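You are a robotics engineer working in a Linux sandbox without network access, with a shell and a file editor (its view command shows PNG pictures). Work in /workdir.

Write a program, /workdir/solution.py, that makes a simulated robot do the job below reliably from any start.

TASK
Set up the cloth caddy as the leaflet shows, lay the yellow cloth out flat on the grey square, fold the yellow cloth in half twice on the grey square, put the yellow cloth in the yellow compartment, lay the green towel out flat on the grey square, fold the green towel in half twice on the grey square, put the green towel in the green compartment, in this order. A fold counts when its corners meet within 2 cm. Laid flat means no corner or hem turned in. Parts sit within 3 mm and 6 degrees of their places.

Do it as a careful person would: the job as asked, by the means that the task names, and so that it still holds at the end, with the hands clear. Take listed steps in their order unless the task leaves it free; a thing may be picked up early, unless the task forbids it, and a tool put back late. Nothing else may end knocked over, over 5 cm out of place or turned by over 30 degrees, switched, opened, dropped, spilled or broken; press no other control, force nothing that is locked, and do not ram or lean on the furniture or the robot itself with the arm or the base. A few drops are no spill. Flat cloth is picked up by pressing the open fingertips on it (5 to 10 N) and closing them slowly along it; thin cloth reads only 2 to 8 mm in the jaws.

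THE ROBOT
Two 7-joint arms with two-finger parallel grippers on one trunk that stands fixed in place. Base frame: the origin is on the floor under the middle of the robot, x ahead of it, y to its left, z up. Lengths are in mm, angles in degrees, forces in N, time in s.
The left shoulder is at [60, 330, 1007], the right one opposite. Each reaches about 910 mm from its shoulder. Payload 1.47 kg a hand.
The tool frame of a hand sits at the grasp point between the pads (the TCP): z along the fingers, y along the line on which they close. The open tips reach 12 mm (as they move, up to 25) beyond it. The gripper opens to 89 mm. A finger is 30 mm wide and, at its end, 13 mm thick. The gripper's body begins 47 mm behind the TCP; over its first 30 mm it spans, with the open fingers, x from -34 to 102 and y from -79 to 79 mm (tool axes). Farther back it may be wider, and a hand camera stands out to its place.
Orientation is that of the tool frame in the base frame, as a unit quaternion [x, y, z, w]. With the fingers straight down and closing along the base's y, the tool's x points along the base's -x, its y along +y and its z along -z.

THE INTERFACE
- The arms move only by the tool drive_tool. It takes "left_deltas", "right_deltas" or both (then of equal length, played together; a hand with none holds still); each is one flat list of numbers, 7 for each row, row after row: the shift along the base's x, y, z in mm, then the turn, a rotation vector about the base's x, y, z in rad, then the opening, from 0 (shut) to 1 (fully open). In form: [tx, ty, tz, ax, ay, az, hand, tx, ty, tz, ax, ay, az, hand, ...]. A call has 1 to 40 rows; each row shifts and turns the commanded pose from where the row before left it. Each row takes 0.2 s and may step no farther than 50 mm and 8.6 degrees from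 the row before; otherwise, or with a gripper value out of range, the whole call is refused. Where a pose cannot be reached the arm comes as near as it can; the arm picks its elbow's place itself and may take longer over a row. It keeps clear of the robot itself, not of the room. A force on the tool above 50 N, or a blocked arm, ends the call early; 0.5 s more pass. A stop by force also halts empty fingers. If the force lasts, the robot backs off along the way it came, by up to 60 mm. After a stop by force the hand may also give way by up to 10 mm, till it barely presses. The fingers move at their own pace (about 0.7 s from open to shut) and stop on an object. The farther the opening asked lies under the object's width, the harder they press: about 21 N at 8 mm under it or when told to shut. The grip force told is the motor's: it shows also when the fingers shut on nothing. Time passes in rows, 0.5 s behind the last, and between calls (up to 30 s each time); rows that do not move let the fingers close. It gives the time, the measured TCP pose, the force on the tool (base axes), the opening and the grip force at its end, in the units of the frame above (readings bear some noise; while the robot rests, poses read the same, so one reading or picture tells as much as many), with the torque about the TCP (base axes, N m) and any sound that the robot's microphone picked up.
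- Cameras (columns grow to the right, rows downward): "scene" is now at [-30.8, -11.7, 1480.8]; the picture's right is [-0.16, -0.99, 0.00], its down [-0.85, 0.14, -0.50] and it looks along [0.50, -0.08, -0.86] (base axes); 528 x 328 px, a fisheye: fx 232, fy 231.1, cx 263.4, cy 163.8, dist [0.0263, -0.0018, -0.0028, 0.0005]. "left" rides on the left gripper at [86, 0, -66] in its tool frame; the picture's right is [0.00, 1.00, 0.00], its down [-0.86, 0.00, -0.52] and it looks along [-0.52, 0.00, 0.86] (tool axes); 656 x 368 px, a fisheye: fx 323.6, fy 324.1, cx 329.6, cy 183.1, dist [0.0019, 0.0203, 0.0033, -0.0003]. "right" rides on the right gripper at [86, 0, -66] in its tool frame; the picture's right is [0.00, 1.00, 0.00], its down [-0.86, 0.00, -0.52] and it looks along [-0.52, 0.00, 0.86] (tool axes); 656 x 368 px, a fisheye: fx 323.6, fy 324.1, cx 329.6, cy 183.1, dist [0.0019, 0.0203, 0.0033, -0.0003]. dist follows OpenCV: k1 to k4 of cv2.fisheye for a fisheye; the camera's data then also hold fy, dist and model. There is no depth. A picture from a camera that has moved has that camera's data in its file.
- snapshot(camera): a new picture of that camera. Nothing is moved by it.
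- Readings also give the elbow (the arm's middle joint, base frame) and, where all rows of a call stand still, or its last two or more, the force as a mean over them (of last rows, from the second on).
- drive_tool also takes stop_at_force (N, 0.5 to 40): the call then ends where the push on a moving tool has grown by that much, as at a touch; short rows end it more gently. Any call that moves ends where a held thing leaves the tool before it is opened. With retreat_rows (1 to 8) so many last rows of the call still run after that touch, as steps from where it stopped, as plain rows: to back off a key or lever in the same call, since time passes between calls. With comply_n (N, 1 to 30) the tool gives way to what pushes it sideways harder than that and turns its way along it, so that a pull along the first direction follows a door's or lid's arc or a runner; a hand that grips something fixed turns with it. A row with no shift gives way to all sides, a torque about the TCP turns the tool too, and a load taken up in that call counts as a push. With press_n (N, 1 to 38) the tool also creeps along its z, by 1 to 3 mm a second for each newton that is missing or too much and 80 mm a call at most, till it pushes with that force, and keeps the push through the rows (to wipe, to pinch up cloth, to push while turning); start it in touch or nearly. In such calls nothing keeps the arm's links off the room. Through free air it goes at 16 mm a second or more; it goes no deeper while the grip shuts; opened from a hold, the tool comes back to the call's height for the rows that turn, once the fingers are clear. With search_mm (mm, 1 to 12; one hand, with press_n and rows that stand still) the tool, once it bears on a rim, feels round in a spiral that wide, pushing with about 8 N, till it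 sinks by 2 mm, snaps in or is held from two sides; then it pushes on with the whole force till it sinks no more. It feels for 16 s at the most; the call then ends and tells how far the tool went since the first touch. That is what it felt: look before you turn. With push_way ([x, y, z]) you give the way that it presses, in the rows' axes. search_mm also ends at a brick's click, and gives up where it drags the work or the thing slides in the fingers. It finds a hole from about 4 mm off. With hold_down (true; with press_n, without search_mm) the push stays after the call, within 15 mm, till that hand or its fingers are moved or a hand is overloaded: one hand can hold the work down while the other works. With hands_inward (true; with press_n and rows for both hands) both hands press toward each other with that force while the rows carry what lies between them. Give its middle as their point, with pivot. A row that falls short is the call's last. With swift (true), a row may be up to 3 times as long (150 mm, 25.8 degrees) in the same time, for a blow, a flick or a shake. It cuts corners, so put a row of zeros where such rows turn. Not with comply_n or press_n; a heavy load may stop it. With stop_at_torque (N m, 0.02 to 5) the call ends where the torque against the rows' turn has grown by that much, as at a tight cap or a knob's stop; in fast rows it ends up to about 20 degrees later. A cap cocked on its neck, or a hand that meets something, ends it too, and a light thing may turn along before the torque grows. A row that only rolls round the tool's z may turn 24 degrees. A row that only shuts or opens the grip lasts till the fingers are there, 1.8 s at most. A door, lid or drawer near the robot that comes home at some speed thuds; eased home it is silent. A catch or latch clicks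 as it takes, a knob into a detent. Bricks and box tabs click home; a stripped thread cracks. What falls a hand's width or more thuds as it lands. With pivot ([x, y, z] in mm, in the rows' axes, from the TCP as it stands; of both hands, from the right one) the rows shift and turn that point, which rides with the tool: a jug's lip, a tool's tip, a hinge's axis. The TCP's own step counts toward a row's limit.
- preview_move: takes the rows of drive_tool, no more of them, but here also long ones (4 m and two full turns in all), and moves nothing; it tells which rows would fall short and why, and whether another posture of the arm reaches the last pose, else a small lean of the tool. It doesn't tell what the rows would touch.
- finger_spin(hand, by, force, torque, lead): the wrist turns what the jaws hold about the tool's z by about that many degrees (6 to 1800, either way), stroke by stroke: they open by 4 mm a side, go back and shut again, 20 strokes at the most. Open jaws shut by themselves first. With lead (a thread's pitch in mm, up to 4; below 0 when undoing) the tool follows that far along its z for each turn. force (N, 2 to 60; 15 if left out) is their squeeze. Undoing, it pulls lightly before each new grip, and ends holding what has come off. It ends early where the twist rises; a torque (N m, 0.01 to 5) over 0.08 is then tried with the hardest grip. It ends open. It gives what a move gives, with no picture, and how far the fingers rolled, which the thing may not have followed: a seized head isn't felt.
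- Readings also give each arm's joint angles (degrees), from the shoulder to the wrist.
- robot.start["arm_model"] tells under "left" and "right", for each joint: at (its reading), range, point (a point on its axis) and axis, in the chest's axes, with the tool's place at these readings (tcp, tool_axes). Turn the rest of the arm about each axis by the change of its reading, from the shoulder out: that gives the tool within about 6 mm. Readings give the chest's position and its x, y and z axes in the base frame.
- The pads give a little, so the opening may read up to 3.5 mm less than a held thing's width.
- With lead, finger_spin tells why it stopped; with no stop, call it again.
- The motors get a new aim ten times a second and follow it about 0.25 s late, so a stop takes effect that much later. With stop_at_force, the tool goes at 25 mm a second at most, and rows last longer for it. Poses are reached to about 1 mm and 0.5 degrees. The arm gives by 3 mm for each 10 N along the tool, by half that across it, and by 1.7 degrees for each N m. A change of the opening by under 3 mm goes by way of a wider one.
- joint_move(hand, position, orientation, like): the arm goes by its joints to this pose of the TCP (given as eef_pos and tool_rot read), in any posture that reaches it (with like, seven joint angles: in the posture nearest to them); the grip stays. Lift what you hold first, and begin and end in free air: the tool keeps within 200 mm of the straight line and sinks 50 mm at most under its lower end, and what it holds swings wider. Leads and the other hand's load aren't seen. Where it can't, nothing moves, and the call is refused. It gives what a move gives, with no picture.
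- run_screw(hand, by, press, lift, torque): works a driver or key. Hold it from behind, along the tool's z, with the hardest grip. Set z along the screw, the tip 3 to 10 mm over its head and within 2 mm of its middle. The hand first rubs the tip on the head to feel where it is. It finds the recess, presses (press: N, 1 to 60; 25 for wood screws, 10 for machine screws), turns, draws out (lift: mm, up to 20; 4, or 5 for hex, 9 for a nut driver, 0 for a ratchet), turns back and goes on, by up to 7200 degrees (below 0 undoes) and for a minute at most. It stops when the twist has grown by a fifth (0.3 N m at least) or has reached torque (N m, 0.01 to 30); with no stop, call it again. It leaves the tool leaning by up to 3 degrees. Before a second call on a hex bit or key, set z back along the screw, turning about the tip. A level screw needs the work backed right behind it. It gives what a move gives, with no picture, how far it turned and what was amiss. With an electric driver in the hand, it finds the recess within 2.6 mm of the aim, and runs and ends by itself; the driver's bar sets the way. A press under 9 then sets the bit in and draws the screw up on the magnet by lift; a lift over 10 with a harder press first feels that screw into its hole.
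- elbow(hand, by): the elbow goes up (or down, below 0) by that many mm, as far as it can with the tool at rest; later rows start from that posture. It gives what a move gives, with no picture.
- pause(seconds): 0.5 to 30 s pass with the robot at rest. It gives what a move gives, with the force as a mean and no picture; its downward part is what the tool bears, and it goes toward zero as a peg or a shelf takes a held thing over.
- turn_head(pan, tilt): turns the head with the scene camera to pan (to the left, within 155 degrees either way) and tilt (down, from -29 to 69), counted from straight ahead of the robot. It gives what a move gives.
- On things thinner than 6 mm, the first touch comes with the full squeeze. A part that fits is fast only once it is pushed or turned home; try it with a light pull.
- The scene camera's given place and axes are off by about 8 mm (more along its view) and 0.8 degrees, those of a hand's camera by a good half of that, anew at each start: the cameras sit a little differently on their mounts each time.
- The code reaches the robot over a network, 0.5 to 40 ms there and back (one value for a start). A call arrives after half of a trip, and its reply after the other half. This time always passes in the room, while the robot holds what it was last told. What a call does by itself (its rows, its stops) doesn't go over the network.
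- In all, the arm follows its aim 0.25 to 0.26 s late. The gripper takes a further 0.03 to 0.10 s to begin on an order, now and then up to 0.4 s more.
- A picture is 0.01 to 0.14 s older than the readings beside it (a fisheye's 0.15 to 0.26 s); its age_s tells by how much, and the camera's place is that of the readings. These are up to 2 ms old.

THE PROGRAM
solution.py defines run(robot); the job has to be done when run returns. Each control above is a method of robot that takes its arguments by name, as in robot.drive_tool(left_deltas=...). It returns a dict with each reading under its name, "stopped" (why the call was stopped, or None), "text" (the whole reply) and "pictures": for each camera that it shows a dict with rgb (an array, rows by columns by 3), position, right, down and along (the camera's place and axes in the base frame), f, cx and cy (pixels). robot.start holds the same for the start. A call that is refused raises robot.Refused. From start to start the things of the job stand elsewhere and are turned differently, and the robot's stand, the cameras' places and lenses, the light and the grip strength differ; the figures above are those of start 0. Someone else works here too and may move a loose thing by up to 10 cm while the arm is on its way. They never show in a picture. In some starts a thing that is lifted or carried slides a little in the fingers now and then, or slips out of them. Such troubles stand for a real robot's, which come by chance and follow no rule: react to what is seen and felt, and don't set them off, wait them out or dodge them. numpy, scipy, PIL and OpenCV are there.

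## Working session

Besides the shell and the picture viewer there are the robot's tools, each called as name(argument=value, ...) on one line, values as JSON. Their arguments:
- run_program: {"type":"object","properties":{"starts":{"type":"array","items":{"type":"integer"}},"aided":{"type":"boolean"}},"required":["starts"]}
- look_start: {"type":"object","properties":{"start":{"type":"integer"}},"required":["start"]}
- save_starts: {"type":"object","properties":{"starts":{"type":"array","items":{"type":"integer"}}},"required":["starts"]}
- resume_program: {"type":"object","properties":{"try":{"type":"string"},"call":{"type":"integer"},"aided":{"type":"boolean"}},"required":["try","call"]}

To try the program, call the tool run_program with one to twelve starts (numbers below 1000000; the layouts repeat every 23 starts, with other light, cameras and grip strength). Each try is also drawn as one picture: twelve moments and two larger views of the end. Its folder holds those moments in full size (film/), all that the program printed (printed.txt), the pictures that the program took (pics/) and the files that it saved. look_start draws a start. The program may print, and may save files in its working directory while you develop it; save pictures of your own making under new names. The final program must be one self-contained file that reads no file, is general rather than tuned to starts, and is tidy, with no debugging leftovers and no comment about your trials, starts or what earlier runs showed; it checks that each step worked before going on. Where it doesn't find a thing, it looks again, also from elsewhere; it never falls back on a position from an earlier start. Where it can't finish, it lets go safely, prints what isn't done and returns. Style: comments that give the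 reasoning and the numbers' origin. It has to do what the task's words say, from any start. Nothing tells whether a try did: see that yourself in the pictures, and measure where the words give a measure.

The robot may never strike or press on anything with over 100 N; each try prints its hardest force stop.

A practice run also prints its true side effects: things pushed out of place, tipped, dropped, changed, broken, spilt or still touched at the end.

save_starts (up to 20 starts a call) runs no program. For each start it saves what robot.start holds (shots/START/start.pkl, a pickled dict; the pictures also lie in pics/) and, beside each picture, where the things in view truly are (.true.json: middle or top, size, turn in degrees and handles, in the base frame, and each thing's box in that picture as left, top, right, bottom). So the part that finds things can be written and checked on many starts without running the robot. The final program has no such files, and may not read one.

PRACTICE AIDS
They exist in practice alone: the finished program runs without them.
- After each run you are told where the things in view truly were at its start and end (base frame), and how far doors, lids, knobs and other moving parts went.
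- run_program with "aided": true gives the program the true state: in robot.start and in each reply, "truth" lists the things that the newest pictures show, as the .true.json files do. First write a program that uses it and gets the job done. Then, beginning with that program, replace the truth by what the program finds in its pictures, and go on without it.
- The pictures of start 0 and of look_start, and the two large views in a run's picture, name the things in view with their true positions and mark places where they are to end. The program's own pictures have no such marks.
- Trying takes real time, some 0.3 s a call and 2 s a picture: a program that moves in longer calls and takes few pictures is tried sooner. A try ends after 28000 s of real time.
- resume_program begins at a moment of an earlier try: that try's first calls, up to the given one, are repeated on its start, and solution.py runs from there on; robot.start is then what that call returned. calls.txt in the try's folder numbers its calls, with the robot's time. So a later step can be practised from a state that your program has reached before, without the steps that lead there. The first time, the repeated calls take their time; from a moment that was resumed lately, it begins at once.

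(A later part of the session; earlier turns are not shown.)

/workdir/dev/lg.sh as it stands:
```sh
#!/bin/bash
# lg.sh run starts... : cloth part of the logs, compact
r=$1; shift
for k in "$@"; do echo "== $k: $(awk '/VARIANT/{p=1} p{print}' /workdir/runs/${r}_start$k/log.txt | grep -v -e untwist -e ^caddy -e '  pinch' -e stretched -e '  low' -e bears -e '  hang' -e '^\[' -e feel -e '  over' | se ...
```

```bash
cd /workdir; dev/lg.sh 035 148 149 150 151 152 155 156 157 159
```

```text
== 148: VARIANT 027:0.38 029_d:0.43 032_s:0.99 FLAT u 0 <1True@319> 034fold1:0.5 neat 2 [-1.3, -4.2] 0.99 0 u 0 sc 6.0 <2True@346> 039fold2:0.25 neat 4 [-1.1, -4.5] 0.97 0 neat 4 [-1.1, -4.5] 0.97 0 neat 4 [-1.1, -4.5] 0.97 0 u 0 sc 8.5 laid 8.2 stowed 67.04 0 <4True@390> VARIANT 049:0.4 051_d:0.43 partner 053_p 11.14 324.12 trail partner 054_p 7.23 385.6 triangle partner 056_p 3.56 235.66 unhook None 0.1 0.1 059_s:0.52 partner 061_p 3.71 238.11 063_s:0.99 FLAT u 0 <1True@585> 065fold1:0.51 neat 2 [-1.6, -4.6] 0.96 0 u 0 sc 5.6 <2True@610> 070fold2:0.27 neat 4 [4.0, -4.1] 0.94 203 smooth 338 29.6 [526.4, 31.8] 071smooth:0.27 neat 4 [5.0, -4.6] 0.94 74 smooth 315 28.76 [505.2, 43.6] 072smooth:0.27 neat 4 [5.7, -3.5] 0.93 56 trail partner 075_p 7.82 227.55 unhook None 0.0 0.0 078_x:0.32 partner 080_p 5.96 271.48 082_s:0.55 085_s:0.98 FLAT u 0 <1True@805> 087fold1:0.52 neat 2 [0.3, -2.7] 0.97 0 u 0 sc 12.4 <2True@833> 092fold2:0.26 neat 4 [1.1, -5.1] 0.96 0 neat 4 [1.1, -5.1] 0.96 0 neat 4 [1.1, -5.1] 0.96 0 u 0 sc 14.3 laid 12.7 stowed 72.04 0 <4True@879> END 881.6 
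== 149: VARIANT 030:0.34 unhook None 0.1 0.2 033_d:0.28 trail partner 035_p 7.08 351.95 triangle partner 037_p 3.06 257.24 039_s:0.94 042_s:0.98 FLAT u 0 <1True@460> 044fold1:0.5 neat 2 [-2.9, -4.4] 0.98 0 u 0 sc 5.6 <2True@487> 049fold2:0.25 neat 4 [-1.4, -3.8] 0.97 0 neat 4 [-1.4, -3.8] 0.97 0 neat 4 [-1.4, -3.8] 0.97 0 u 0 sc 8.9 laid 8.5 stowed 66.98 0 <4True@529> VARIANT 059:0.37 061_d:0.58 064_s:1.0 FLAT u 0 <1True@611> 066fold1:0.51 neat 2 [-0.8, -4.9] 0.97 0 u 0 sc 11.2 <2True@636> 071fold2:0.26 neat 4 [0.2, -7.8] 0.96 0 neat 4 [0.2, -7.8] 0.96 0 neat 4 [0.2, -7.8] 0.96 0 u 0 sc 12.3 <4False@662> 076fold2:0.25 neat 4 [1.1, -8.2] 0.94 0 u 0 sc 14.9 laid 14.4 stowed 72.88 0 <4True@707> END 708.8 
== 150: VARIANT 028:0.35 030_d:0.52 033_s:0.69 036_s:0.98 FLAT u 0 <1True@361> 038fold1:0.5 neat 2 [-0.1, -3.9] 0.98 0 u 0 sc 7.5 <2True@393> 043fold2:0.25 neat 4 [-0.7, -3.0] 0.97 0 neat 4 [-0.7, -3.0] 0.97 0 neat 4 [-0.7, -3.0] 0.97 0 u 0 sc 13.9 <4False@417> 048fold2:0.25 neat 4 [-0.9, -2.5] 0.95 0 u 0 sc 6.5 <4False@447> 052fold2:0.24 neat 4 [0.7, -6.3] 0.94 0 u 0 sc 10.2 laid 10.2 stowed 70.91 0 <4True@486> VARIANT 061:0.38 063_d:0.57 066_s:1.0 FLAT u 0 <1True@576> 068fold1:0.52 neat 2 [-0.7, -3.7] 0.96 0 u 0 sc 10.5 <2True@603> 073fold2:0.26 neat 4 [0.6, -6.5] 0.95 0 neat 4 [0.6, -6.5] 0.95 0 neat 4 [0.6, -6.5] 0.95 0 u 0 sc 16.0 laid 15.8 stowed 74.91 0 <4True@646> END 648.4 
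== 151: VARIANT 027:0.38 029_d:0.47 unhook None 0.1 0.0 033_s:0.67 partner 035_p 3.96 224.84 037_s:0.76 partner 039_p 3.48 212.96 041_s:0.98 FLAT u 0 <1True@404> 043fold1:0.5 neat 2 [0.3, -4.2] 0.98 0 u 0 sc 6.2 <2True@429> 048fold2:0.27 neat 4 [7.9, -2.1] 0.95 0 neat 4 [7.9, -2.1] 0.95 0 neat 4 [7.9, -2.1] 0.95 0 u 0 sc 13.8 <4False@455> 053fold2:0.26 neat 4 [8.2, -3.6] 0.96 0 u 0 sc 6.8 laid 6.4 stowed 72.96 0 <4True@496> VARIANT 062:0.38 064_d:0.5 067_s:0.98 FLAT u 0 <1True@588> 069fold1:0.51 neat 2 [1.1, -2.0] 0.94 0 u 0 sc 6.9 <2True@618> 074fold2:0.27 neat 4 [4.4, -1.5] 0.92 54 smooth 306 23.79 [518.0, 35.7] 075smooth:0.27 neat 4 [4.9, -0.4] 0.92 18 neat 4 [4.9, -0.4] 0.92 18 u 0 sc 13.0 laid 12.2 stowed 77.98 0 <4True@675> END 676.8 
== 152: VARIANT 027:0.39 unhook None 0.0 0.0 030_d:0.33 partner 032_p 6.85 209.3 034_s:0.95 037_s:0.97 040_s:0.97 FLAT u 0 <1True@423> 042fold1:0.5 neat 2 [-0.1, -4.2] 0.98 0 u 0 sc 6.8 <2True@449> 047fold2:0.26 neat 4 [0.6, -3.1] 0.97 0 neat 4 [0.6, -3.1] 0.97 0 neat 4 [0.6, -3.1] 0.97 0 u 0 sc 8.5 laid 8.5 stowed 67.04 0 <4True@493> VARIANT 057:0.33 059_d:0.5 unhook None 0.1 0.0 063_s:0.68 partner 065_p 6.01 381.51 triangle partner 067_p 3.76 284.01 069_s:0.99 FLAT u 0 <1True@670> 071fold1:0.51 neat 2 [-2.0, -6.1] 0.97 0 u 0 sc 10.1 <2True@696> 076fold2:0.26 neat 4 [-0.8, -2.0] 0.94 0 neat 4 [-0.8, -2.0] 0.94 0 neat 4 [-0.8, -2.0] 0.94 0 u 0 sc 16.4 laid 15.8 stowed 68.99 0 <4True@740> END 743.5 
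== 155: VARIANT 028:0.41 030_d:0.46 033_s:0.7 036_s:0.96 039_s:0.99 FLAT u 0 <1True@408> 041fold1:0.49 neat 2 [-3.0, -5.1] 0.99 0 u 0 sc 6.8 <2True@437> 046fold2:0.25 neat 4 [-2.0, -4.6] 0.98 0 neat 4 [-2.0, -4.6] 0.98 0 neat 4 [-2.0, -4.6] 0.98 0 u 0 sc 8.8 laid 8.4 stowed 66.01 0 <4True@484> VARIANT 056:0.36 058_d:0.61 061_s:0.99 FLAT u 0 <1True@578> 063fold1:0.5 neat 2 [-0.8, -7.8] 0.96 0 u 0 sc 9.9 <2True@603> 068fold2:0.26 neat 4 [0.2, -8.3] 0.95 0 neat 4 [0.2, -8.3] 0.95 0 neat 4 [0.2, -8.3] 0.95 0 u 11 sc 11.7 <4False@631> 073fold2:0.25 neat 4 [0.7, -7.7] 0.94 0 u 0 sc 14.1 laid 13.9 stowed 75.99 0 <4True@676> END 678.1 
== 156: VARIANT 037:0.35 040_d:0.5 043_s:0.95 046_s:0.93 049_s:0.9 052_x:0.88 055_s:0.99 FLAT u 0 <1True@625> 057fold1:0.5 neat 2 [2.6, -3.7] 0.97 0 u 0 sc 6.2 <2True@650> 062fold2:0.26 neat 4 [0.7, -2.1] 0.97 0 neat 4 [0.7, -2.1] 0.97 0 neat 4 [0.7, -2.1] 0.97 0 u 0 sc 6.6 laid 6.2 stowed 67.0 0 <4True@693> VARIANT 072:0.38 074_d:0.49 partner 076_p 2.88 248.63 078_s:0.99 FLAT u 0 <1True@788> 080fold1:0.5 neat 2 [1.7, -7.3] 0.95 0 u 0 sc 10.0 <2True@813> 085fold2:0.26 neat 4 [3.1, -6.9] 0.93 0 neat 4 [3.1, -6.9] 0.93 0 neat 4 [3.1, -6.9] 0.93 0 u 14 sc 17.9 laid 17.8 stowed 68.02 0 <4True@856> END 858.5 
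== 157: VARIANT 027:0.36 unhook None 0.1 0.1 030_d:0.29 trail partner 032_p 5.12 322.74 triangle partner 034_p 4.29 248.52 036_s:0.75 partner 038_p 5.78 212.82 040_s:0.98 FLAT u 0 <1True@436> 042fold1:0.51 neat 2 [1.5, -3.0] 0.98 33 045_s:0.98 FLAT u 0 <1True@500> 047fold1:0.51 neat 2 [2.2, -3.2] 0.98 4 u 0 sc 9.9 <2True@525> 052fold2:0.25 neat 4 [-1.1, -1.5] 0.97 0 neat 4 [-1.1, -1.5] 0.97 0 neat 4 [-1.1, -1.5] 0.97 0 u 0 sc 6.0 <4False@551> 057fold2:0.24 neat 4 [-2.1, -5.4] 0.95 0 u 0 sc 6.5 <4False@577> 061fold2:0.23 neat 4 [-0.9, -7.8] 0.92 0 u 0 sc 6.9 laid 6.9 stowed 72.54 0 <4True@617> VARIANT 070:0.35 072_d:0.51 075_s:1.0 FLAT u 0 <1True@704> 077fold1:0.51 neat 2 [-4.2, -4.3] 0.97 0 u 0 sc 10.1 <2True@730> 082fold2:0.26 neat 4 [1.1, -5.5] 0.96 0 neat 4 [1.1, -5.5] 0.96 0 neat 4 [1.1, -5.5] 0.96 0 u 0 sc 15.3 laid 15.0 stowed 74.58 0 <4True@776> END 778.5 
== 159: VARIANT 027:0.33 029_d:0.43 partner 031_p 3.84 246.02 unhook None 0.0 0.0 034_s:0.34 trail partner 036_p 5.53 263.83 unhook None 0.0 0.2 039_s:0.54 042_s:0.89 045_s:0.87 crowded 151.46 partner 048_p 7.15 349.86 trail partner 049_p 8.4 348.44 triangle partner 051_p 7.25 249.23 053_s:0.83 056_s:0.9 059_s:0.87 062_s:0.86 065_s:0.85 partner 067_p 5.12 231.44 069_s:0.81 partner 071_p inf 108.52 trail partner 072_p 4.96 261.07 074_s:0.64 partner 076_p 9.47 287.25 trail partner 077_p 5.71 276.7 079_s:0.58 082_s:0.76 085_s:0.86 088_s:0.96 091_s:0.96 094_k:0.98 turned over 097_s:0.78 100_s:0.97 FLAT u 0 <1True@1211> 102fold1:0.5 neat 2 [-0.1, -1.9] 0.97 0 FAILED the yellow cloth could not be folded and put away END 1219.9 
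```

```bash
cd /workdir; grep -n -e "^peg" -e grip -e SOUND -e STOP -e SHORT -e untwist runs/035_start153/log.txt | cut -c1-170 | head -24; echo; grep -c . runs/035_start154/calls.txt; awk '$1>=88 && $1<=106' runs/035_start154/calls.txt | cut -c1-200 | head -30; ls runs/035_start154/pics | head -40 | tr '\n' ' '; echo; grep -h "  grip 0\.[0-9] " runs/0*/log.txt | wc -l;  grep  "  grip 0\.[0-9] " runs/0*/log.txt | cut -c1-120
```

```text
8:  grip 4.1 [-0.1, -0.1, 0.3] [-0.02, 0.03, -0.02] [0.4, -2.0, -0.3]
18:peg yellow 0.27 [538.8, -535.8, 42.0] [-0.0, -0.0, -1.0] [0.27, 0.35, 1.1, 2.0, 1.09, 2.08]
19:peg yellow 0.23 [538.1, -536.1, 42.0] [-0.0, -0.0, -1.0] [0.23, 0.69, 1.49, 1.54, 1.48, 1.54]
20:  grip 21.6 [0.7, 0.0, 0.3] [-1.1, -1.1, 1.4]
22:   STOP 84 stopped in row 4 (right hand): it sank and bears again, or is held from two sides; the commanded pose is now the measured one
25:peg yellow 0.27 [550.7, -359.7, 58.0] [-0.0, -0.0, -1.0] [0.75, 1.8, 0.27, 1.48, 1.53, 1.49, 1.51]
28:peg green 1.23 [448.5, -387.7, 11.0] [0.5, -0.9, 0.0] [2.83, 2.99, 1.86, 1.23, 1.23, 1.87]
29:peg green 0.44 [447.8, -387.1, 11.0] [0.5, -0.9, 0.0] [3.45, 4.25, 2.48, 4.65, 0.44, 2.49]
30:  grip 21.2 [0.6, 0.5, 0.2] [1.4, -0.0, 0.9]
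32:peg green 0.5 [590.2, 35.4, 11.0] [0.8, 0.6, 0.0] [3.33, 4.1, 0.5, 0.5, 2.37, 0.5]
33:  grip 21.6 [-0.1, 0.0, 0.1] [1.1, -1.6, 0.5]
35:peg green 0.4 [493.3, -54.2, 0.0] [0.0, 0.0, 1.0] [0.49, 0.4, 1.54, 1.58, 1.6, 1.61]
36:  grip 21.6 [-1.0, 0.6, -0.6] [-1.4, 0.0, 0.6]
38:peg green 0.45 [519.7, -37.4, 11.0] [-0.8, -0.5, 0.0] [3.29, 4.05, 2.34, 4.55, 0.45, 0.45]
39:peg green 0.46 [520.0, -37.4, 11.0] [-0.8, -0.5, 0.0] [3.2, 3.98, 2.22, 0.46, 0.46, 4.47]
40:  grip 21.7 [-0.2, -0.3, -0.1] [-0.5, -1.1, -1.3]
42:peg green 0.54 [603.6, 29.5, 11.0] [0.1, 1.0, 0.0] [3.35, 4.1, 0.55, 0.54, 2.44, 0.54]
43:  grip 21.7 [-0.2, 0.3, -0.6] [1.1, -0.8, 1.1]
45:peg green 0.41 [494.5, -54.9, 0.0] [0.0, 0.0, 1.0] [0.49, 0.41, 1.59, 1.59, 1.57, 1.59]
46:  grip 21.8 [-0.3, 0.7, 0.8] [-1.3, 0.3, 1.0]
48:peg green 0.48 [519.5, -37.5, 11.0] [-0.8, -0.5, 0.0] [3.29, 4.06, 2.29, 0.48, 0.48, 0.48]
49:peg green 0.48 [519.8, -37.5, 11.0] [-0.8, -0.5, 0.0] [3.26, 4.04, 2.22, 0.48, 0.48, 0.48]
50:  grip 21.7 [-0.4, 0.3, -0.7] [-1.3, 0.3, -0.5]
52:peg green 0.53 [605.0, 26.7, 11.0] [0.1, 1.0, 0.0] [3.46, 4.22, 0.54, 0.53, 2.43, 0.53]

323
88 160.9 s snapshot
89 162.8 s drive_tool
90 164.8 s drive_tool
91 166.7 s drive_tool
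92 168.0 s drive_tool
93 169.0 s drive_tool
94 172.6 s drive_tool
95 172.6 s snapshot
96 176.0 s drive_tool
97 176.0 s snapshot
98 177.9 s drive_tool
99 179.1 s drive_tool
100 180.0 s drive_tool
101 180.9 s drive_tool
102 182.8 s drive_tool
103 183.9 s drive_tool
104 185.1 s drive_tool
105 186.4 s drive_tool
106 189.4 s drive_tool
000_left.json 000_left.png 000_right.json 000_right.png 000_scene.json 000_scene.png 003_scene.json 003_scene.png 005_left.json 005_left.png 016_right.json 016_right.png 018_right.json 018_right.png 021_right.json 021_right.png 023_right.json 023_right.png 026_right.json 026_right.png 028_left.json 028_left.png 031_left.json 031_left.png 033_left.json 033_left.png 036_left.json 036_left.png 039_scene.json 039_scene.png 041_right.json 041_right.png 046_right.json 046_right.png 048_right.json 048_right.png 059_right.json 059_right.png 073_right.json 073_right.png 
3
runs/028_start43/log.txt:  grip 0.0 [-0.3, 0.0, -0.2] [-0.0, 1.2, -0.9]
runs/035_start154/log.txt:  grip 0.2 [1.2, -0.6, 0.8] [-0.9, 2.6, -0.3]
runs/035_start158/log.txt:  grip 0.0 [0.0, -0.2, 0.3] [0.7, -0.3, -0.3]
```

```bash
cd /workdir; cat dev/sn.py; awk '/PEG done yellow/{exit} {print}' runs/035_start156/log.txt | cut -c1-150 | tail -32; awk '/PEG done yellow/{p=1} /VARIANT/{exit} p{print}' runs/035_start156/log.txt | cut -c1-150
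```

```text
import sys,pickle,glob,numpy as np,cv2
run=sys.argv[1]; ks=[int(k) for k in sys.argv[2:]]
ims=[]
for k in ks:
    f=glob.glob(f'runs/{run}/snap_{k:03d}_*.pkl')[0]
    d=pickle.load(open(f,'rb'))
    im=np.asarray(d['pic']['rgb'])[...,::-1].copy()
    im=cv2.resize(im,(656,368))
    cv2.putText(im,str(k),(5,20),0,0.7,(0,0,255),2)
    ims.append(im)
while len(ims)%2: ims.append(ims[0]*0)
cv2.imwrite('dev/sn.png',np.vstack([np.hstack(ims[i:i+2]) for i in range(0,len(ims),2)]))
   feel [557.5, -105.0, 0.0] -0.1 [-2.2, -1.4, 4.2]
level 739.9
mounts [605.09, -54.48, 0.03, 175.54, 1.42, 5.04, -2.42, -0.57, 0.54, 0.24, -1.47, 5.88, -3.5, 0.2, -0.15, 0.01] 0.24 770
fewest 162
caddy [619.796, -349.929, -0.051, 1.003] 0.1 132
divider 0.7 [710.3, -521.9] 177.01 10.22 4.09
divider 0.7 [710.2, -518.7] 178.01 4.26 3.89
  grip 4.1 [-0.3, 0.6, 0.9] [0.02, -0.04, 0.0] [0.8, 0.1, -0.0]
caddy [619.562, -349.929, -0.021, 1.004] 0.09 133
  dip 0 True [-0.6, -0.9, -7.5] [0.9, -0.3, -1.4] [0.0, -0.05, 0.04]
  level 0 True [-0.2, 1.0, -14.0] [270.0, 0.0, 29.0] [1.2, 5.0, -0.4] [0.14, -0.01, 0.01]
  down [-0.2, -0.1, 6.7] [-0.4, 2.5, 1.5] [-0.1, 0.02, -0.05]
caddy [619.426, -351.883, 0.073, 1.004] 0.12 134
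   feel [619.4, -301.9, 54.0] 54.1 [-3.4, 0.0, 11.9]
   feel [619.5, -401.9, 54.0] 54.0 [-3.3, 1.0, 10.3]
DIVIDER done 126.1
peg yellow 0.2 [442.3, -524.7, 42.0] [-0.0, -0.0, -1.0] [0.2, 0.58, 0.74, 2.82, 0.72, 2.77]
peg yellow 0.14 [441.5, -524.5, 42.0] [-0.0, -0.0, -1.0] [0.14, 0.84, 1.49, 1.52, 1.49, 1.56]
  grip 21.7 [-0.1, -0.5, -0.4] [-2.9, 0.9, 0.1]
  plumb [-0.4, 0.5, -0.9] [0.8, 0.1, 0.3]
   STOP 85 stopped in row 4 (right hand): it sank and bears again, or is held from two sides; the commanded pose is now the measured one
  searched [-0.7, -3.8, -15.7] [-1.0, -0.4, 0.1] 21.7
caddy [619.404, -352.506, 0.008, 1.004] 0.14 134
   untwist right [109.7, -65.2, -93.0, 88.4, -36.9, 80.2, -76.0] [-68.5, 51.5, 74.6, 90.4, -21.1, 73.7, -85.4]
peg yellow 0.22 [548.6, -458.5, 58.0] [-0.0, -0.0, -1.0] [0.85, 1.94, 0.22, 1.44, 1.52, 1.45, 1.53]
   feel [549.4, -459.5, 58.0] 58.0 [-3.9, 0.2, 10.6]
PEG done yellow 178.2
peg green 0.29 [523.2, -610.1, 0.0] [0.0, 0.0, 1.0] [0.31, 0.29, 1.11, 2.05, 1.12, 2.14]
peg green 0.28 [526.9, -608.5, 42.0] [-0.0, -0.0, -1.0] [0.28, 0.69, 1.51, 1.53, 1.47, 1.53]
  grip 21.7 [0.1, -0.8, 0.6] [-0.7, -1.2, 0.1]
   STOP 109 stopped in row 16 (right hand): the held thing left the tool; the commanded pose is now the measured one
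caddy [619.067, -351.866, 0.053, 1.003] 0.13 135
   untwist right [-69.2, 53.4, 76.2, 90.2, -23.1, 73.9, -83.8] [-68.9, 52.3, 75.4, 90.3, -21.8, 73.9, -84.9]
peg green 0.38 [638.1, -464.7, 11.0] [-0.1, -1.0, 0.0] [3.17, 3.85, 1.98, 0.38, 0.38, 0.38]
peg green 0.4 [638.3, -463.5, 11.0] [-0.0, -1.0, 0.0] [3.35, 4.18, 2.24, 0.4, 0.4, 4.64]
  grip 21.5 [-0.1, -0.4, 1.6] [1.6, -0.4, -1.2]
  set down [1.8, -2.9, -0.9] 21.5 [-0.6, -0.1, 0.2]
peg green 0.45 [590.8, -62.0, 11.0] [0.9, 0.5, 0.0] [3.34, 4.15, 0.45, 0.46, 2.26, 0.45]
  grip 21.8 [0.0, 0.4, -0.8] [0.3, 2.8, -0.1]
  set down [-0.8, 0.2, -1.3] 21.8 [0.2, -0.4, 0.2]
peg green 0.42 [494.8, -154.0, 0.0] [0.0, 0.0, 1.0] [0.51, 0.42, 1.55, 1.58, 1.52, 1.59]
  grip 21.7 [0.5, -1.0, -0.1] [1.6, 1.6, 1.4]
  set down [-0.9, -0.5, -1.9] 21.7 [2.0, 0.4, 2.2]
peg green 0.4 [520.6, -142.7, 11.0] [-0.9, -0.4, 0.0] [3.32, 4.11, 2.44, 0.4, 0.4, 0.4]
peg green 0.47 [520.8, -143.2, 11.0] [-0.9, -0.4, 0.0] [3.22, 4.02, 2.28, 4.55, 0.47, 4.54]
  grip 21.6 [0.1, 1.7, 2.5] [1.2, -2.5, -1.2]
  set down [-0.1, -0.2, 3.7] 21.7 [0.3, -0.3, 0.7]
peg green 0.51 [600.7, -71.3, 11.0] [0.2, 1.0, 0.0] [3.24, 4.02, 0.51, 0.51, 2.31, 0.51]
  grip 21.6 [1.2, 0.0, -0.3] [1.3, -1.2, 2.0]
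  set down [-0.5, 0.3, 0.7] 21.6 [-0.7, -0.3, 0.8]
peg green 0.44 [491.8, -154.3, 42.0] [-0.0, -0.0, -1.0] [0.44, 0.5, 1.48, 1.56, 1.5, 1.57]
  grip 21.5 [0.0, 0.2, 1.2] [-0.3, 2.0, 0.2]
  plumb [0.5, 0.6, -3.6] [-0.3, 0.1, 0.9]
   STOP 205 stopped in row 4 (right hand): it sank and bears again, or is held from two sides; the commanded pose is now the measured one
  searched [0.1, 0.0, -16.1] [0.2, -0.6, 1.5] 21.5
caddy [619.442, -351.993, 0.034, 1.003] 0.15 134
peg green 0.28 [688.9, -458.3, 58.0] [-0.0, -0.0, -1.0] [0.78, 1.86, 0.28, 1.5, 1.55, 1.48, 1.56]
   feel [689.5, -459.0, 58.0] 57.9 [-6.2, 0.5, 10.9]
PEG done green 363.5
```

```bash
cd /workdir; python3 dev/sn.py 035_start154 22 23 24 25; cp dev/sn.png dev/sn154.png; python3 dev/sn.py 035_start158 22 23 24 25; python3 - <<'EOF'
import cv2,numpy as np
cv2.imwrite('/workdir/dev/sn.png',np.vstack([cv2.imread('/workdir/dev/sn154.png'),cv2.imread('/workdir/dev/sn.png')]))
EOF
grep -n untwist runs/035_start15[348]/log.txt | head -8 | cut -c1-200; grep -B4 -A6 "  grip 0.0" runs/028_start43/log.txt | cut -c1-140
```

```text
runs/035_start154/log.txt:6:   untwist right [34.7, 26.0, -50.5, 99.6, 49.4, 77.8, -120.7] [-65.9, 43.9, 75.5, 102.4, -15.1, 62.6, -78.9]
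runs/035_start154/log.txt:15:   untwist right [-64.4, 52.4, 79.1, 97.5, -24.3, 66.5, -74.1] [-62.9, 47.0, 74.6, 98.1, -17.6, 64.6, -78.2]
   feel [548.7, -357.5, 58.0] 57.9 [-4.8, -0.1, 10.4]
PEG done yellow 165.0
peg green 0.38 [526.2, -476.7, 42.0] [-0.0, -0.0, -1.0] [0.38, 1.2, 2.14, 1.21, 2.18]
peg green 0.31 [525.7, -476.7, 42.0] [-0.0, -0.0, -1.0] [0.31, 1.53, 1.53, 1.54, 1.54]
  grip 0.0 [-0.3, 0.0, -0.2] [-0.0, 1.2, -0.9]
peg green 0.46 [453.4, -512.9, 11.0] [-0.9, -0.5, 0.0] [1.58, 1.4, 0.46, 0.46, 0.46]
peg green 0.44 [454.6, -513.2, 11.0] [-0.9, -0.4, 0.0] [3.33, 2.37, 0.44, 0.44, 0.44]
  grip 21.5 [0.8, 0.3, 0.0] [-0.4, -0.5, -0.1]
  set down [2.0, -0.7, -0.0] 21.5 [0.3, 0.4, 0.0]
peg green 0.58 [601.9, 26.8, 11.0] [0.1, 1.0, 0.0] [3.24, 0.58, 0.58, 2.45, 0.58]
  grip 21.8 [-0.3, 0.5, 1.0] [-1.2, -0.3, 0.6]
```

View /workdir/dev/sn.png

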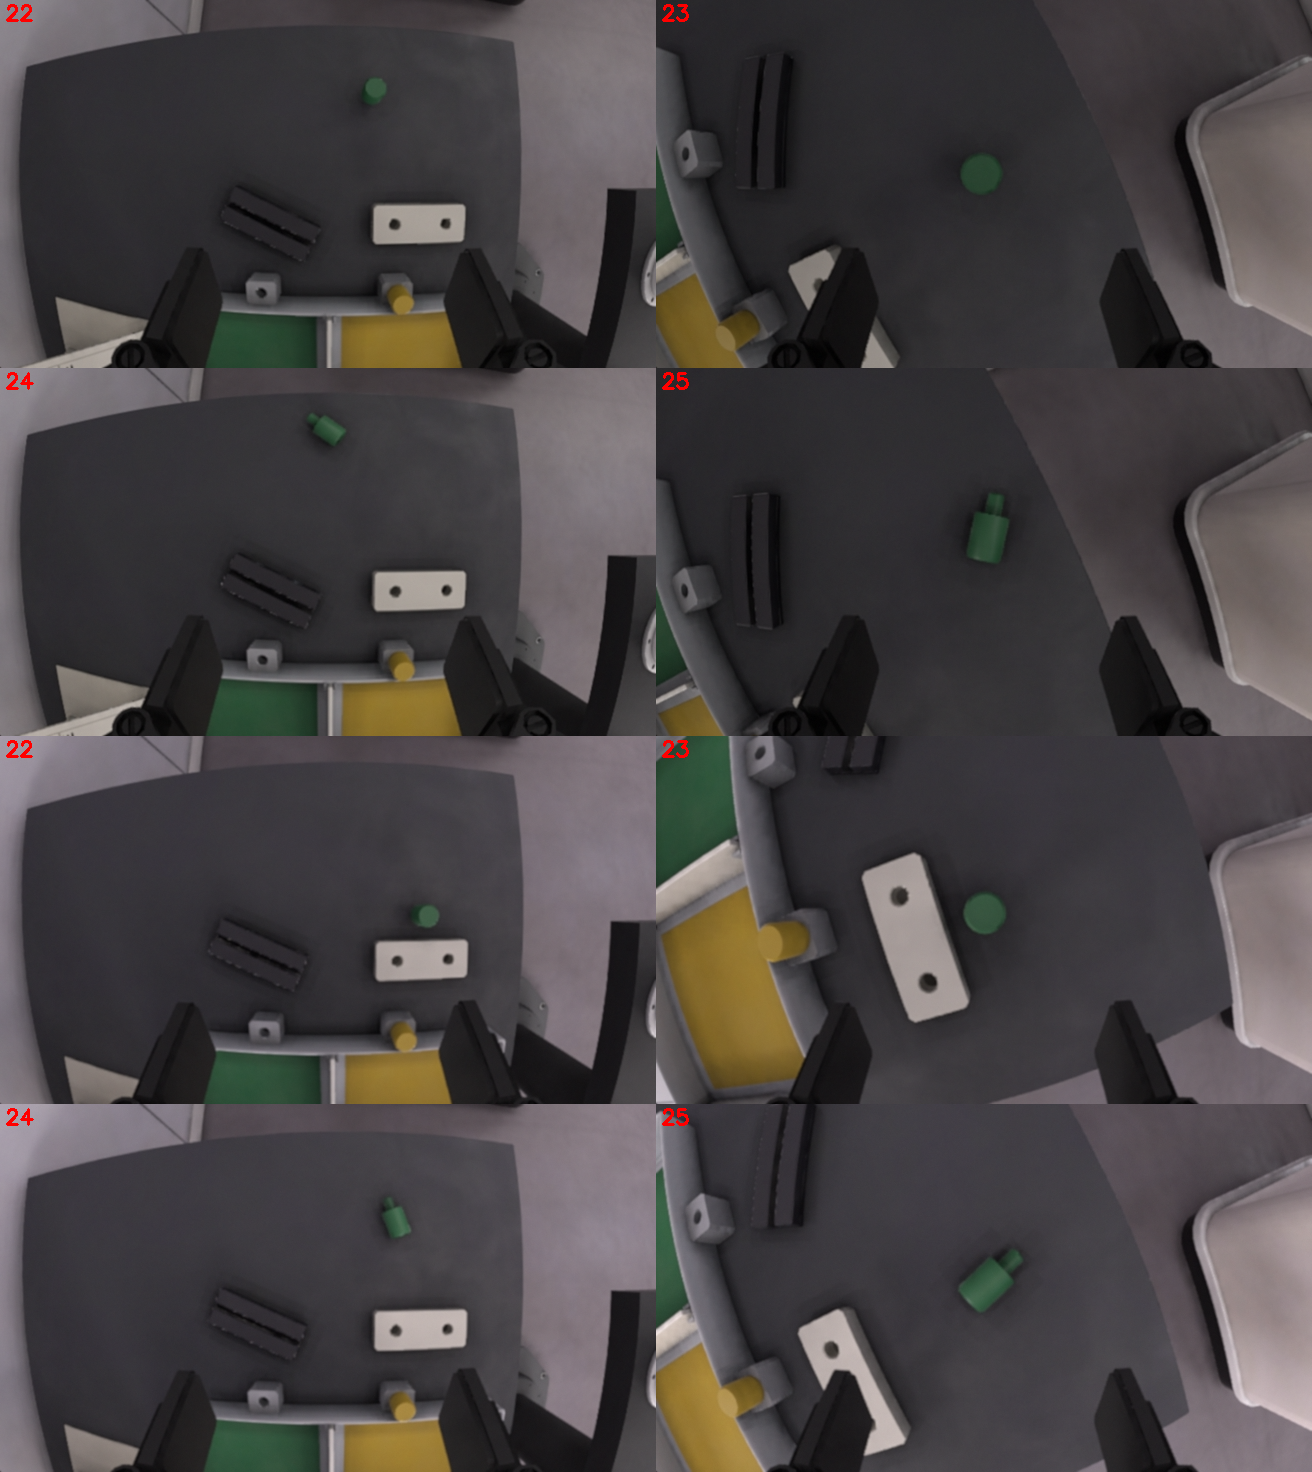

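```bash
cd /workdir; grep -h untwist runs/035_start*/log.txt | cut -c1-130 | head -50; grep -c SHORT runs/035_start*/log.txt; grep -h SHORT runs/035_start*/log.txt | cut -c1-200; grep -h SOUND runs/035_start*/log.txt | sort | uniq -c; grep  "STOP" runs/035_start*/log.txt | grep -v "it sank" | cut -c1-150
```

```text
   untwist right [107.7, -65.9, -90.7, 93.8, -38.5, 78.4, -72.9] [-69.3, 49.1, 74.8, 94.3, -18.8, 71.0, -85.2]
   untwist right [-69.6, 55.4, 78.8, 90.3, -25.7, 75.2, -82.3] [-69.3, 54.1, 77.2, 90.4, -24.0, 74.5, -83.6]
   untwist right [-81.7, 8.4, 122.5, 116.4, -34.1, 49.5, 57.7] [-2.9, -5.8, 39.1, 117.3, -18.7, 45.0, 47.5]
   untwist right [-39.9, -17.0, 71.5, 117.9, -0.1, 42.8, 34.8] [-2.0, -5.8, 38.2, 117.4, -19.2, 44.8, 47.8]
   untwist left [-16.2, -4.3, 58.2, 126.6, -26.4, 36.7, 61.3] [-16.0, -4.5, 58.4, 127.3, -26.7, 36.4, 62.0]
   untwist left [-12.3, -4.7, 53.8, 128.2, -26.5, 35.2, 61.2] [-17.6, -6.1, 58.8, 128.5, -24.1, 34.8, 59.5]
   untwist left [-16.7, -14.2, 58.2, 133.2, -14.1, 33.5, 53.5] [-16.1, -14.3, 57.4, 133.5, -13.3, 33.1, 52.8]
   untwist right [-43.0, -22.8, 72.5, 118.4, 9.7, 43.7, 27.5] [-3.5, -5.7, 39.8, 117.3, -19.2, 44.8, 47.9]
   untwist left [-21.1, -9.1, 62.8, 130.1, -20.9, 34.0, 58.4] [-18.1, -7.8, 59.9, 129.2, -22.8, 34.9, 59.3]
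   untwist right [109.4, -71.3, -89.0, 81.6, -43.3, 87.6, -78.2] [-69.1, 54.6, 74.1, 84.0, -23.1, 78.6, -88.9]
   untwist right [-69.6, 56.3, 75.7, 84.3, -25.1, 79.1, -87.4] [-70.2, 56.0, 76.0, 84.7, -25.1, 78.9, -87.6]
   untwist right [-68.9, 54.2, 73.5, 83.7, -22.7, 78.8, -89.6] [-69.3, 54.0, 73.7, 84.5, -22.6, 78.4, -89.5]
   untwist right [-64.1, 44.7, 61.3, 85.1, -10.2, 75.6, -96.8] [-69.5, 54.5, 74.3, 84.6, -23.3, 78.4, -88.8]
   untwist right [-69.7, 55.4, 75.2, 84.2, -24.3, 79.1, -88.2] [-69.7, 55.4, 75.2, 84.2, -24.3, 79.1, -88.2]
   untwist right [-47.6, -36.3, 65.7, 124.7, 31.8, 46.4, 4.3] [-6.4, -15.0, 33.9, 126.2, -7.9, 40.9, 33.3]
   untwist right [-104.5, 13.7, 140.0, 122.8, -34.1, 47.4, 53.3] [-2.0, -12.0, 32.1, 123.8, -12.4, 41.9, 38.3]
   untwist right [-34.8, -22.6, 60.6, 124.1, 9.0, 41.2, 23.2] [-2.0, -12.2, 32.1, 123.9, -11.9, 41.7, 37.9]
   untwist right [109.3, -59.5, -100.5, 84.2, -29.3, 80.5, -85.2] [-69.8, 54.5, 74.4, 84.8, -23.2, 78.2, -88.8]
   untwist right [-106.6, 13.3, 142.2, 122.9, -33.5, 47.5, 53.5] [-2.4, -12.2, 32.3, 123.8, -11.6, 41.9, 37.6]
   untwist right [109.4, -60.0, -100.1, 83.8, -30.0, 80.9, -85.1] [-69.5, 54.6, 74.2, 84.2, -23.2, 78.7, -88.8]
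   untwist right [-100.2, 14.4, 136.1, 122.6, -35.9, 48.0, 54.9] [-2.5, -12.2, 32.4, 124.0, -12.3, 41.8, 38.2]
   untwist right [114.1, -76.3, -83.9, 82.1, -49.8, 88.5, -70.7] [-64.7, 54.5, 74.0, 85.1, -23.2, 75.5, -84.9]
   untwist right [-69.7, 57.0, 79.6, 89.6, -27.4, 75.8, -81.8] [-69.3, 55.4, 78.2, 89.8, -25.6, 75.1, -82.7]
   untwist right [-62.5, 41.1, 61.6, 90.6, -6.9, 71.1, -94.5] [-68.4, 51.8, 74.7, 90.0, -21.3, 73.8, -85.4]
   untwist right [-161.2, -34.8, 130.5, 87.2, 50.8, 88.5, -129.3] [-68.4, 51.7, 74.4, 90.1, -21.0, 73.6, -85.5]
   untwist left [-126.7, 34.8, 127.7, 129.2, -27.7, 75.8, 24.0] [-11.7, -19.2, 0.8, 130.9, 0.3, 68.2, -1.3]
   untwist right [-48.7, -34.0, 71.9, 119.8, 27.5, 46.4, 12.9] [-7.8, -9.7, 41.0, 120.6, -14.3, 43.3, 42.7]
   untwist left [-112.2, 49.0, 121.2, 127.8, -40.3, 84.4, 34.9] [-11.5, -18.9, 0.7, 130.6, 0.2, 68.3, -1.0]
   untwist right [-41.8, -18.6, 72.7, 117.8, 2.6, 43.2, 32.7] [-4.5, -6.2, 40.3, 117.6, -18.2, 44.5, 47.0]
   untwist right [105.2, 35.9, -127.7, 129.6, 28.5, 75.7, -25.6] [-10.8, -19.1, -0.1, 130.7, 0.2, 68.6, -0.9]
   untwist right [-44.8, -22.3, 74.3, 118.2, 9.0, 42.7, 28.2] [-2.4, -5.9, 38.4, 117.4, -18.5, 45.0, 47.1]
   untwist right [124.3, -39.5, -128.1, 85.4, -1.7, 73.2, -99.3] [-66.5, 54.2, 74.2, 85.4, -23.1, 76.4, -85.8]
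   untwist right [-69.2, 56.4, 79.1, 89.3, -26.3, 75.8, -81.7] [-69.9, 56.0, 79.3, 90.5, -26.7, 74.9, -81.7]
   untwist right [-20.0, -11.3, 52.5, 119.9, -10.1, 43.3, 40.1] [-8.1, -9.4, 41.4, 120.3, -14.1, 43.3, 42.4]
   untwist right [-82.7, 9.3, 123.4, 116.8, -34.7, 49.6, 57.9] [-3.4, -5.6, 39.5, 117.0, -18.8, 45.5, 47.3]
   untwist right [-31.9, -10.4, 66.0, 117.3, -10.7, 43.5, 42.5] [-3.7, -6.0, 39.8, 117.5, -18.8, 44.8, 47.6]
   untwist right [34.7, 26.0, -50.5, 99.6, 49.4, 77.8, -120.7] [-65.9, 43.9, 75.5, 102.4, -15.1, 62.6, -78.9]
   untwist right [-64.4, 52.4, 79.1, 97.5, -24.3, 66.5, -74.1] [-62.9, 47.0, 74.6, 98.1, -17.6, 64.6, -78.2]
   untwist right [-126.6, 34.7, 128.1, 129.0, -27.6, 76.0, 24.3] [-10.8, -19.3, 0.1, 130.9, -0.1, 68.2, -0.7]
   untwist right [131.2, 24.1, -147.0, 130.9, 13.7, 70.0, -12.8] [-10.2, -19.4, -0.4, 131.0, -0.1, 68.2, -0.7]
   untwist right [109.7, -65.2, -93.0, 88.4, -36.9, 80.2, -76.0] [-68.5, 51.5, 74.6, 90.4, -21.1, 73.7, -85.4]
   untwist right [-69.2, 53.4, 76.2, 90.2, -23.1, 73.9, -83.8] [-68.9, 52.3, 75.4, 90.3, -21.8, 73.9, -84.9]
   untwist right [-43.3, -19.0, 73.9, 117.1, 3.3, 43.6, 31.9] [-2.6, -5.5, 38.8, 117.2, -19.3, 44.8, 48.0]
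   untwist right [-39.7, -18.3, 70.8, 118.2, 2.4, 43.2, 32.6] [-2.8, -5.6, 39.0, 117.2, -19.1, 44.9, 47.7]
   untwist right [114.8, -55.2, -105.1, 85.8, -24.4, 75.3, -83.9] [-64.6, 54.3, 74.0, 85.4, -23.2, 75.3, -84.6]
   untwist right [-69.6, 56.3, 79.2, 89.8, -26.9, 75.5, -81.5] [-69.8, 56.2, 79.4, 90.3, -26.9, 75.2, -81.3]
   untwist right [-61.5, 39.4, 59.0, 91.1, -4.4, 70.6, -96.4] [-68.7, 51.4, 74.6, 90.6, -20.9, 73.3, -85.6]
   untwist right [-160.9, -33.8, 130.3, 88.3, 50.4, 88.1, -128.9] [-70.0, 50.8, 74.9, 92.0, -20.4, 72.5, -85.4]
   untwist left [-118.4, 41.8, 123.3, 129.0, -34.4, 79.2, 30.1] [-11.5, -19.1, 0.8, 130.8, 0.1, 68.4, -0.7]
   untwist right [-48.8, -34.1, 72.5, 119.7, 26.9, 46.3, 14.1] [-8.1, -9.5, 41.5, 120.5, -14.2, 43.1, 42.9]
runs/035_start148/log.txt:0
runs/035_start149/log.txt:0
runs/035_start150/log.txt:0
runs/035_start151/log.txt:0
runs/035_start152/log.txt:0
runs/035_start153/log.txt:0
runs/035_start154/log.txt:0
runs/035_start155/log.txt:0
runs/035_start156/log.txt:0
runs/035_start157/log.txt:0
runs/035_start158/log.txt:0
runs/035_start159/log.txt:0
runs/035_start156/log.txt:   STOP 109 stopped in row 16 (right hand): the held thing left the tool; the commanded pose is now the measured one
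```

```bash
cd /workdir; cat dev/m6.py; python3 dev/m6.py 250 035:159:27-102
```

```text
import cv2,glob,numpy as np,re,sys
S=int(sys.argv[1]); ims=[]
for a in sys.argv[2:]:
    run,k,r=a.split(':'); lo,hi=map(int,r.split('-'))
    for f in sorted(glob.glob(f'/workdir/runs/{run}_start{k}/top*.png')):
        if lo<=int(re.findall(r'top(\d+)',f)[0])<=hi:
            im=cv2.imread(f); c=im.shape[0]//2; im=cv2.resize(im[c-215:c+215,c-215:c+215],(S,S),interpolation=cv2.INTER_AREA); cv2.putText(im,f'{k}:'+f.split('top')[1][:-4],(4,14),0,0.5,(0,0,255),1); ims.append(im)
n=1970//S
while len(ims)%n: ims.append(ims[0]*0)
cv2.imwrite('/workdir/dev/m.png',np.vstack([np.hstack(ims[i:i+n]) for i in range(0,len(ims),n)]))
```

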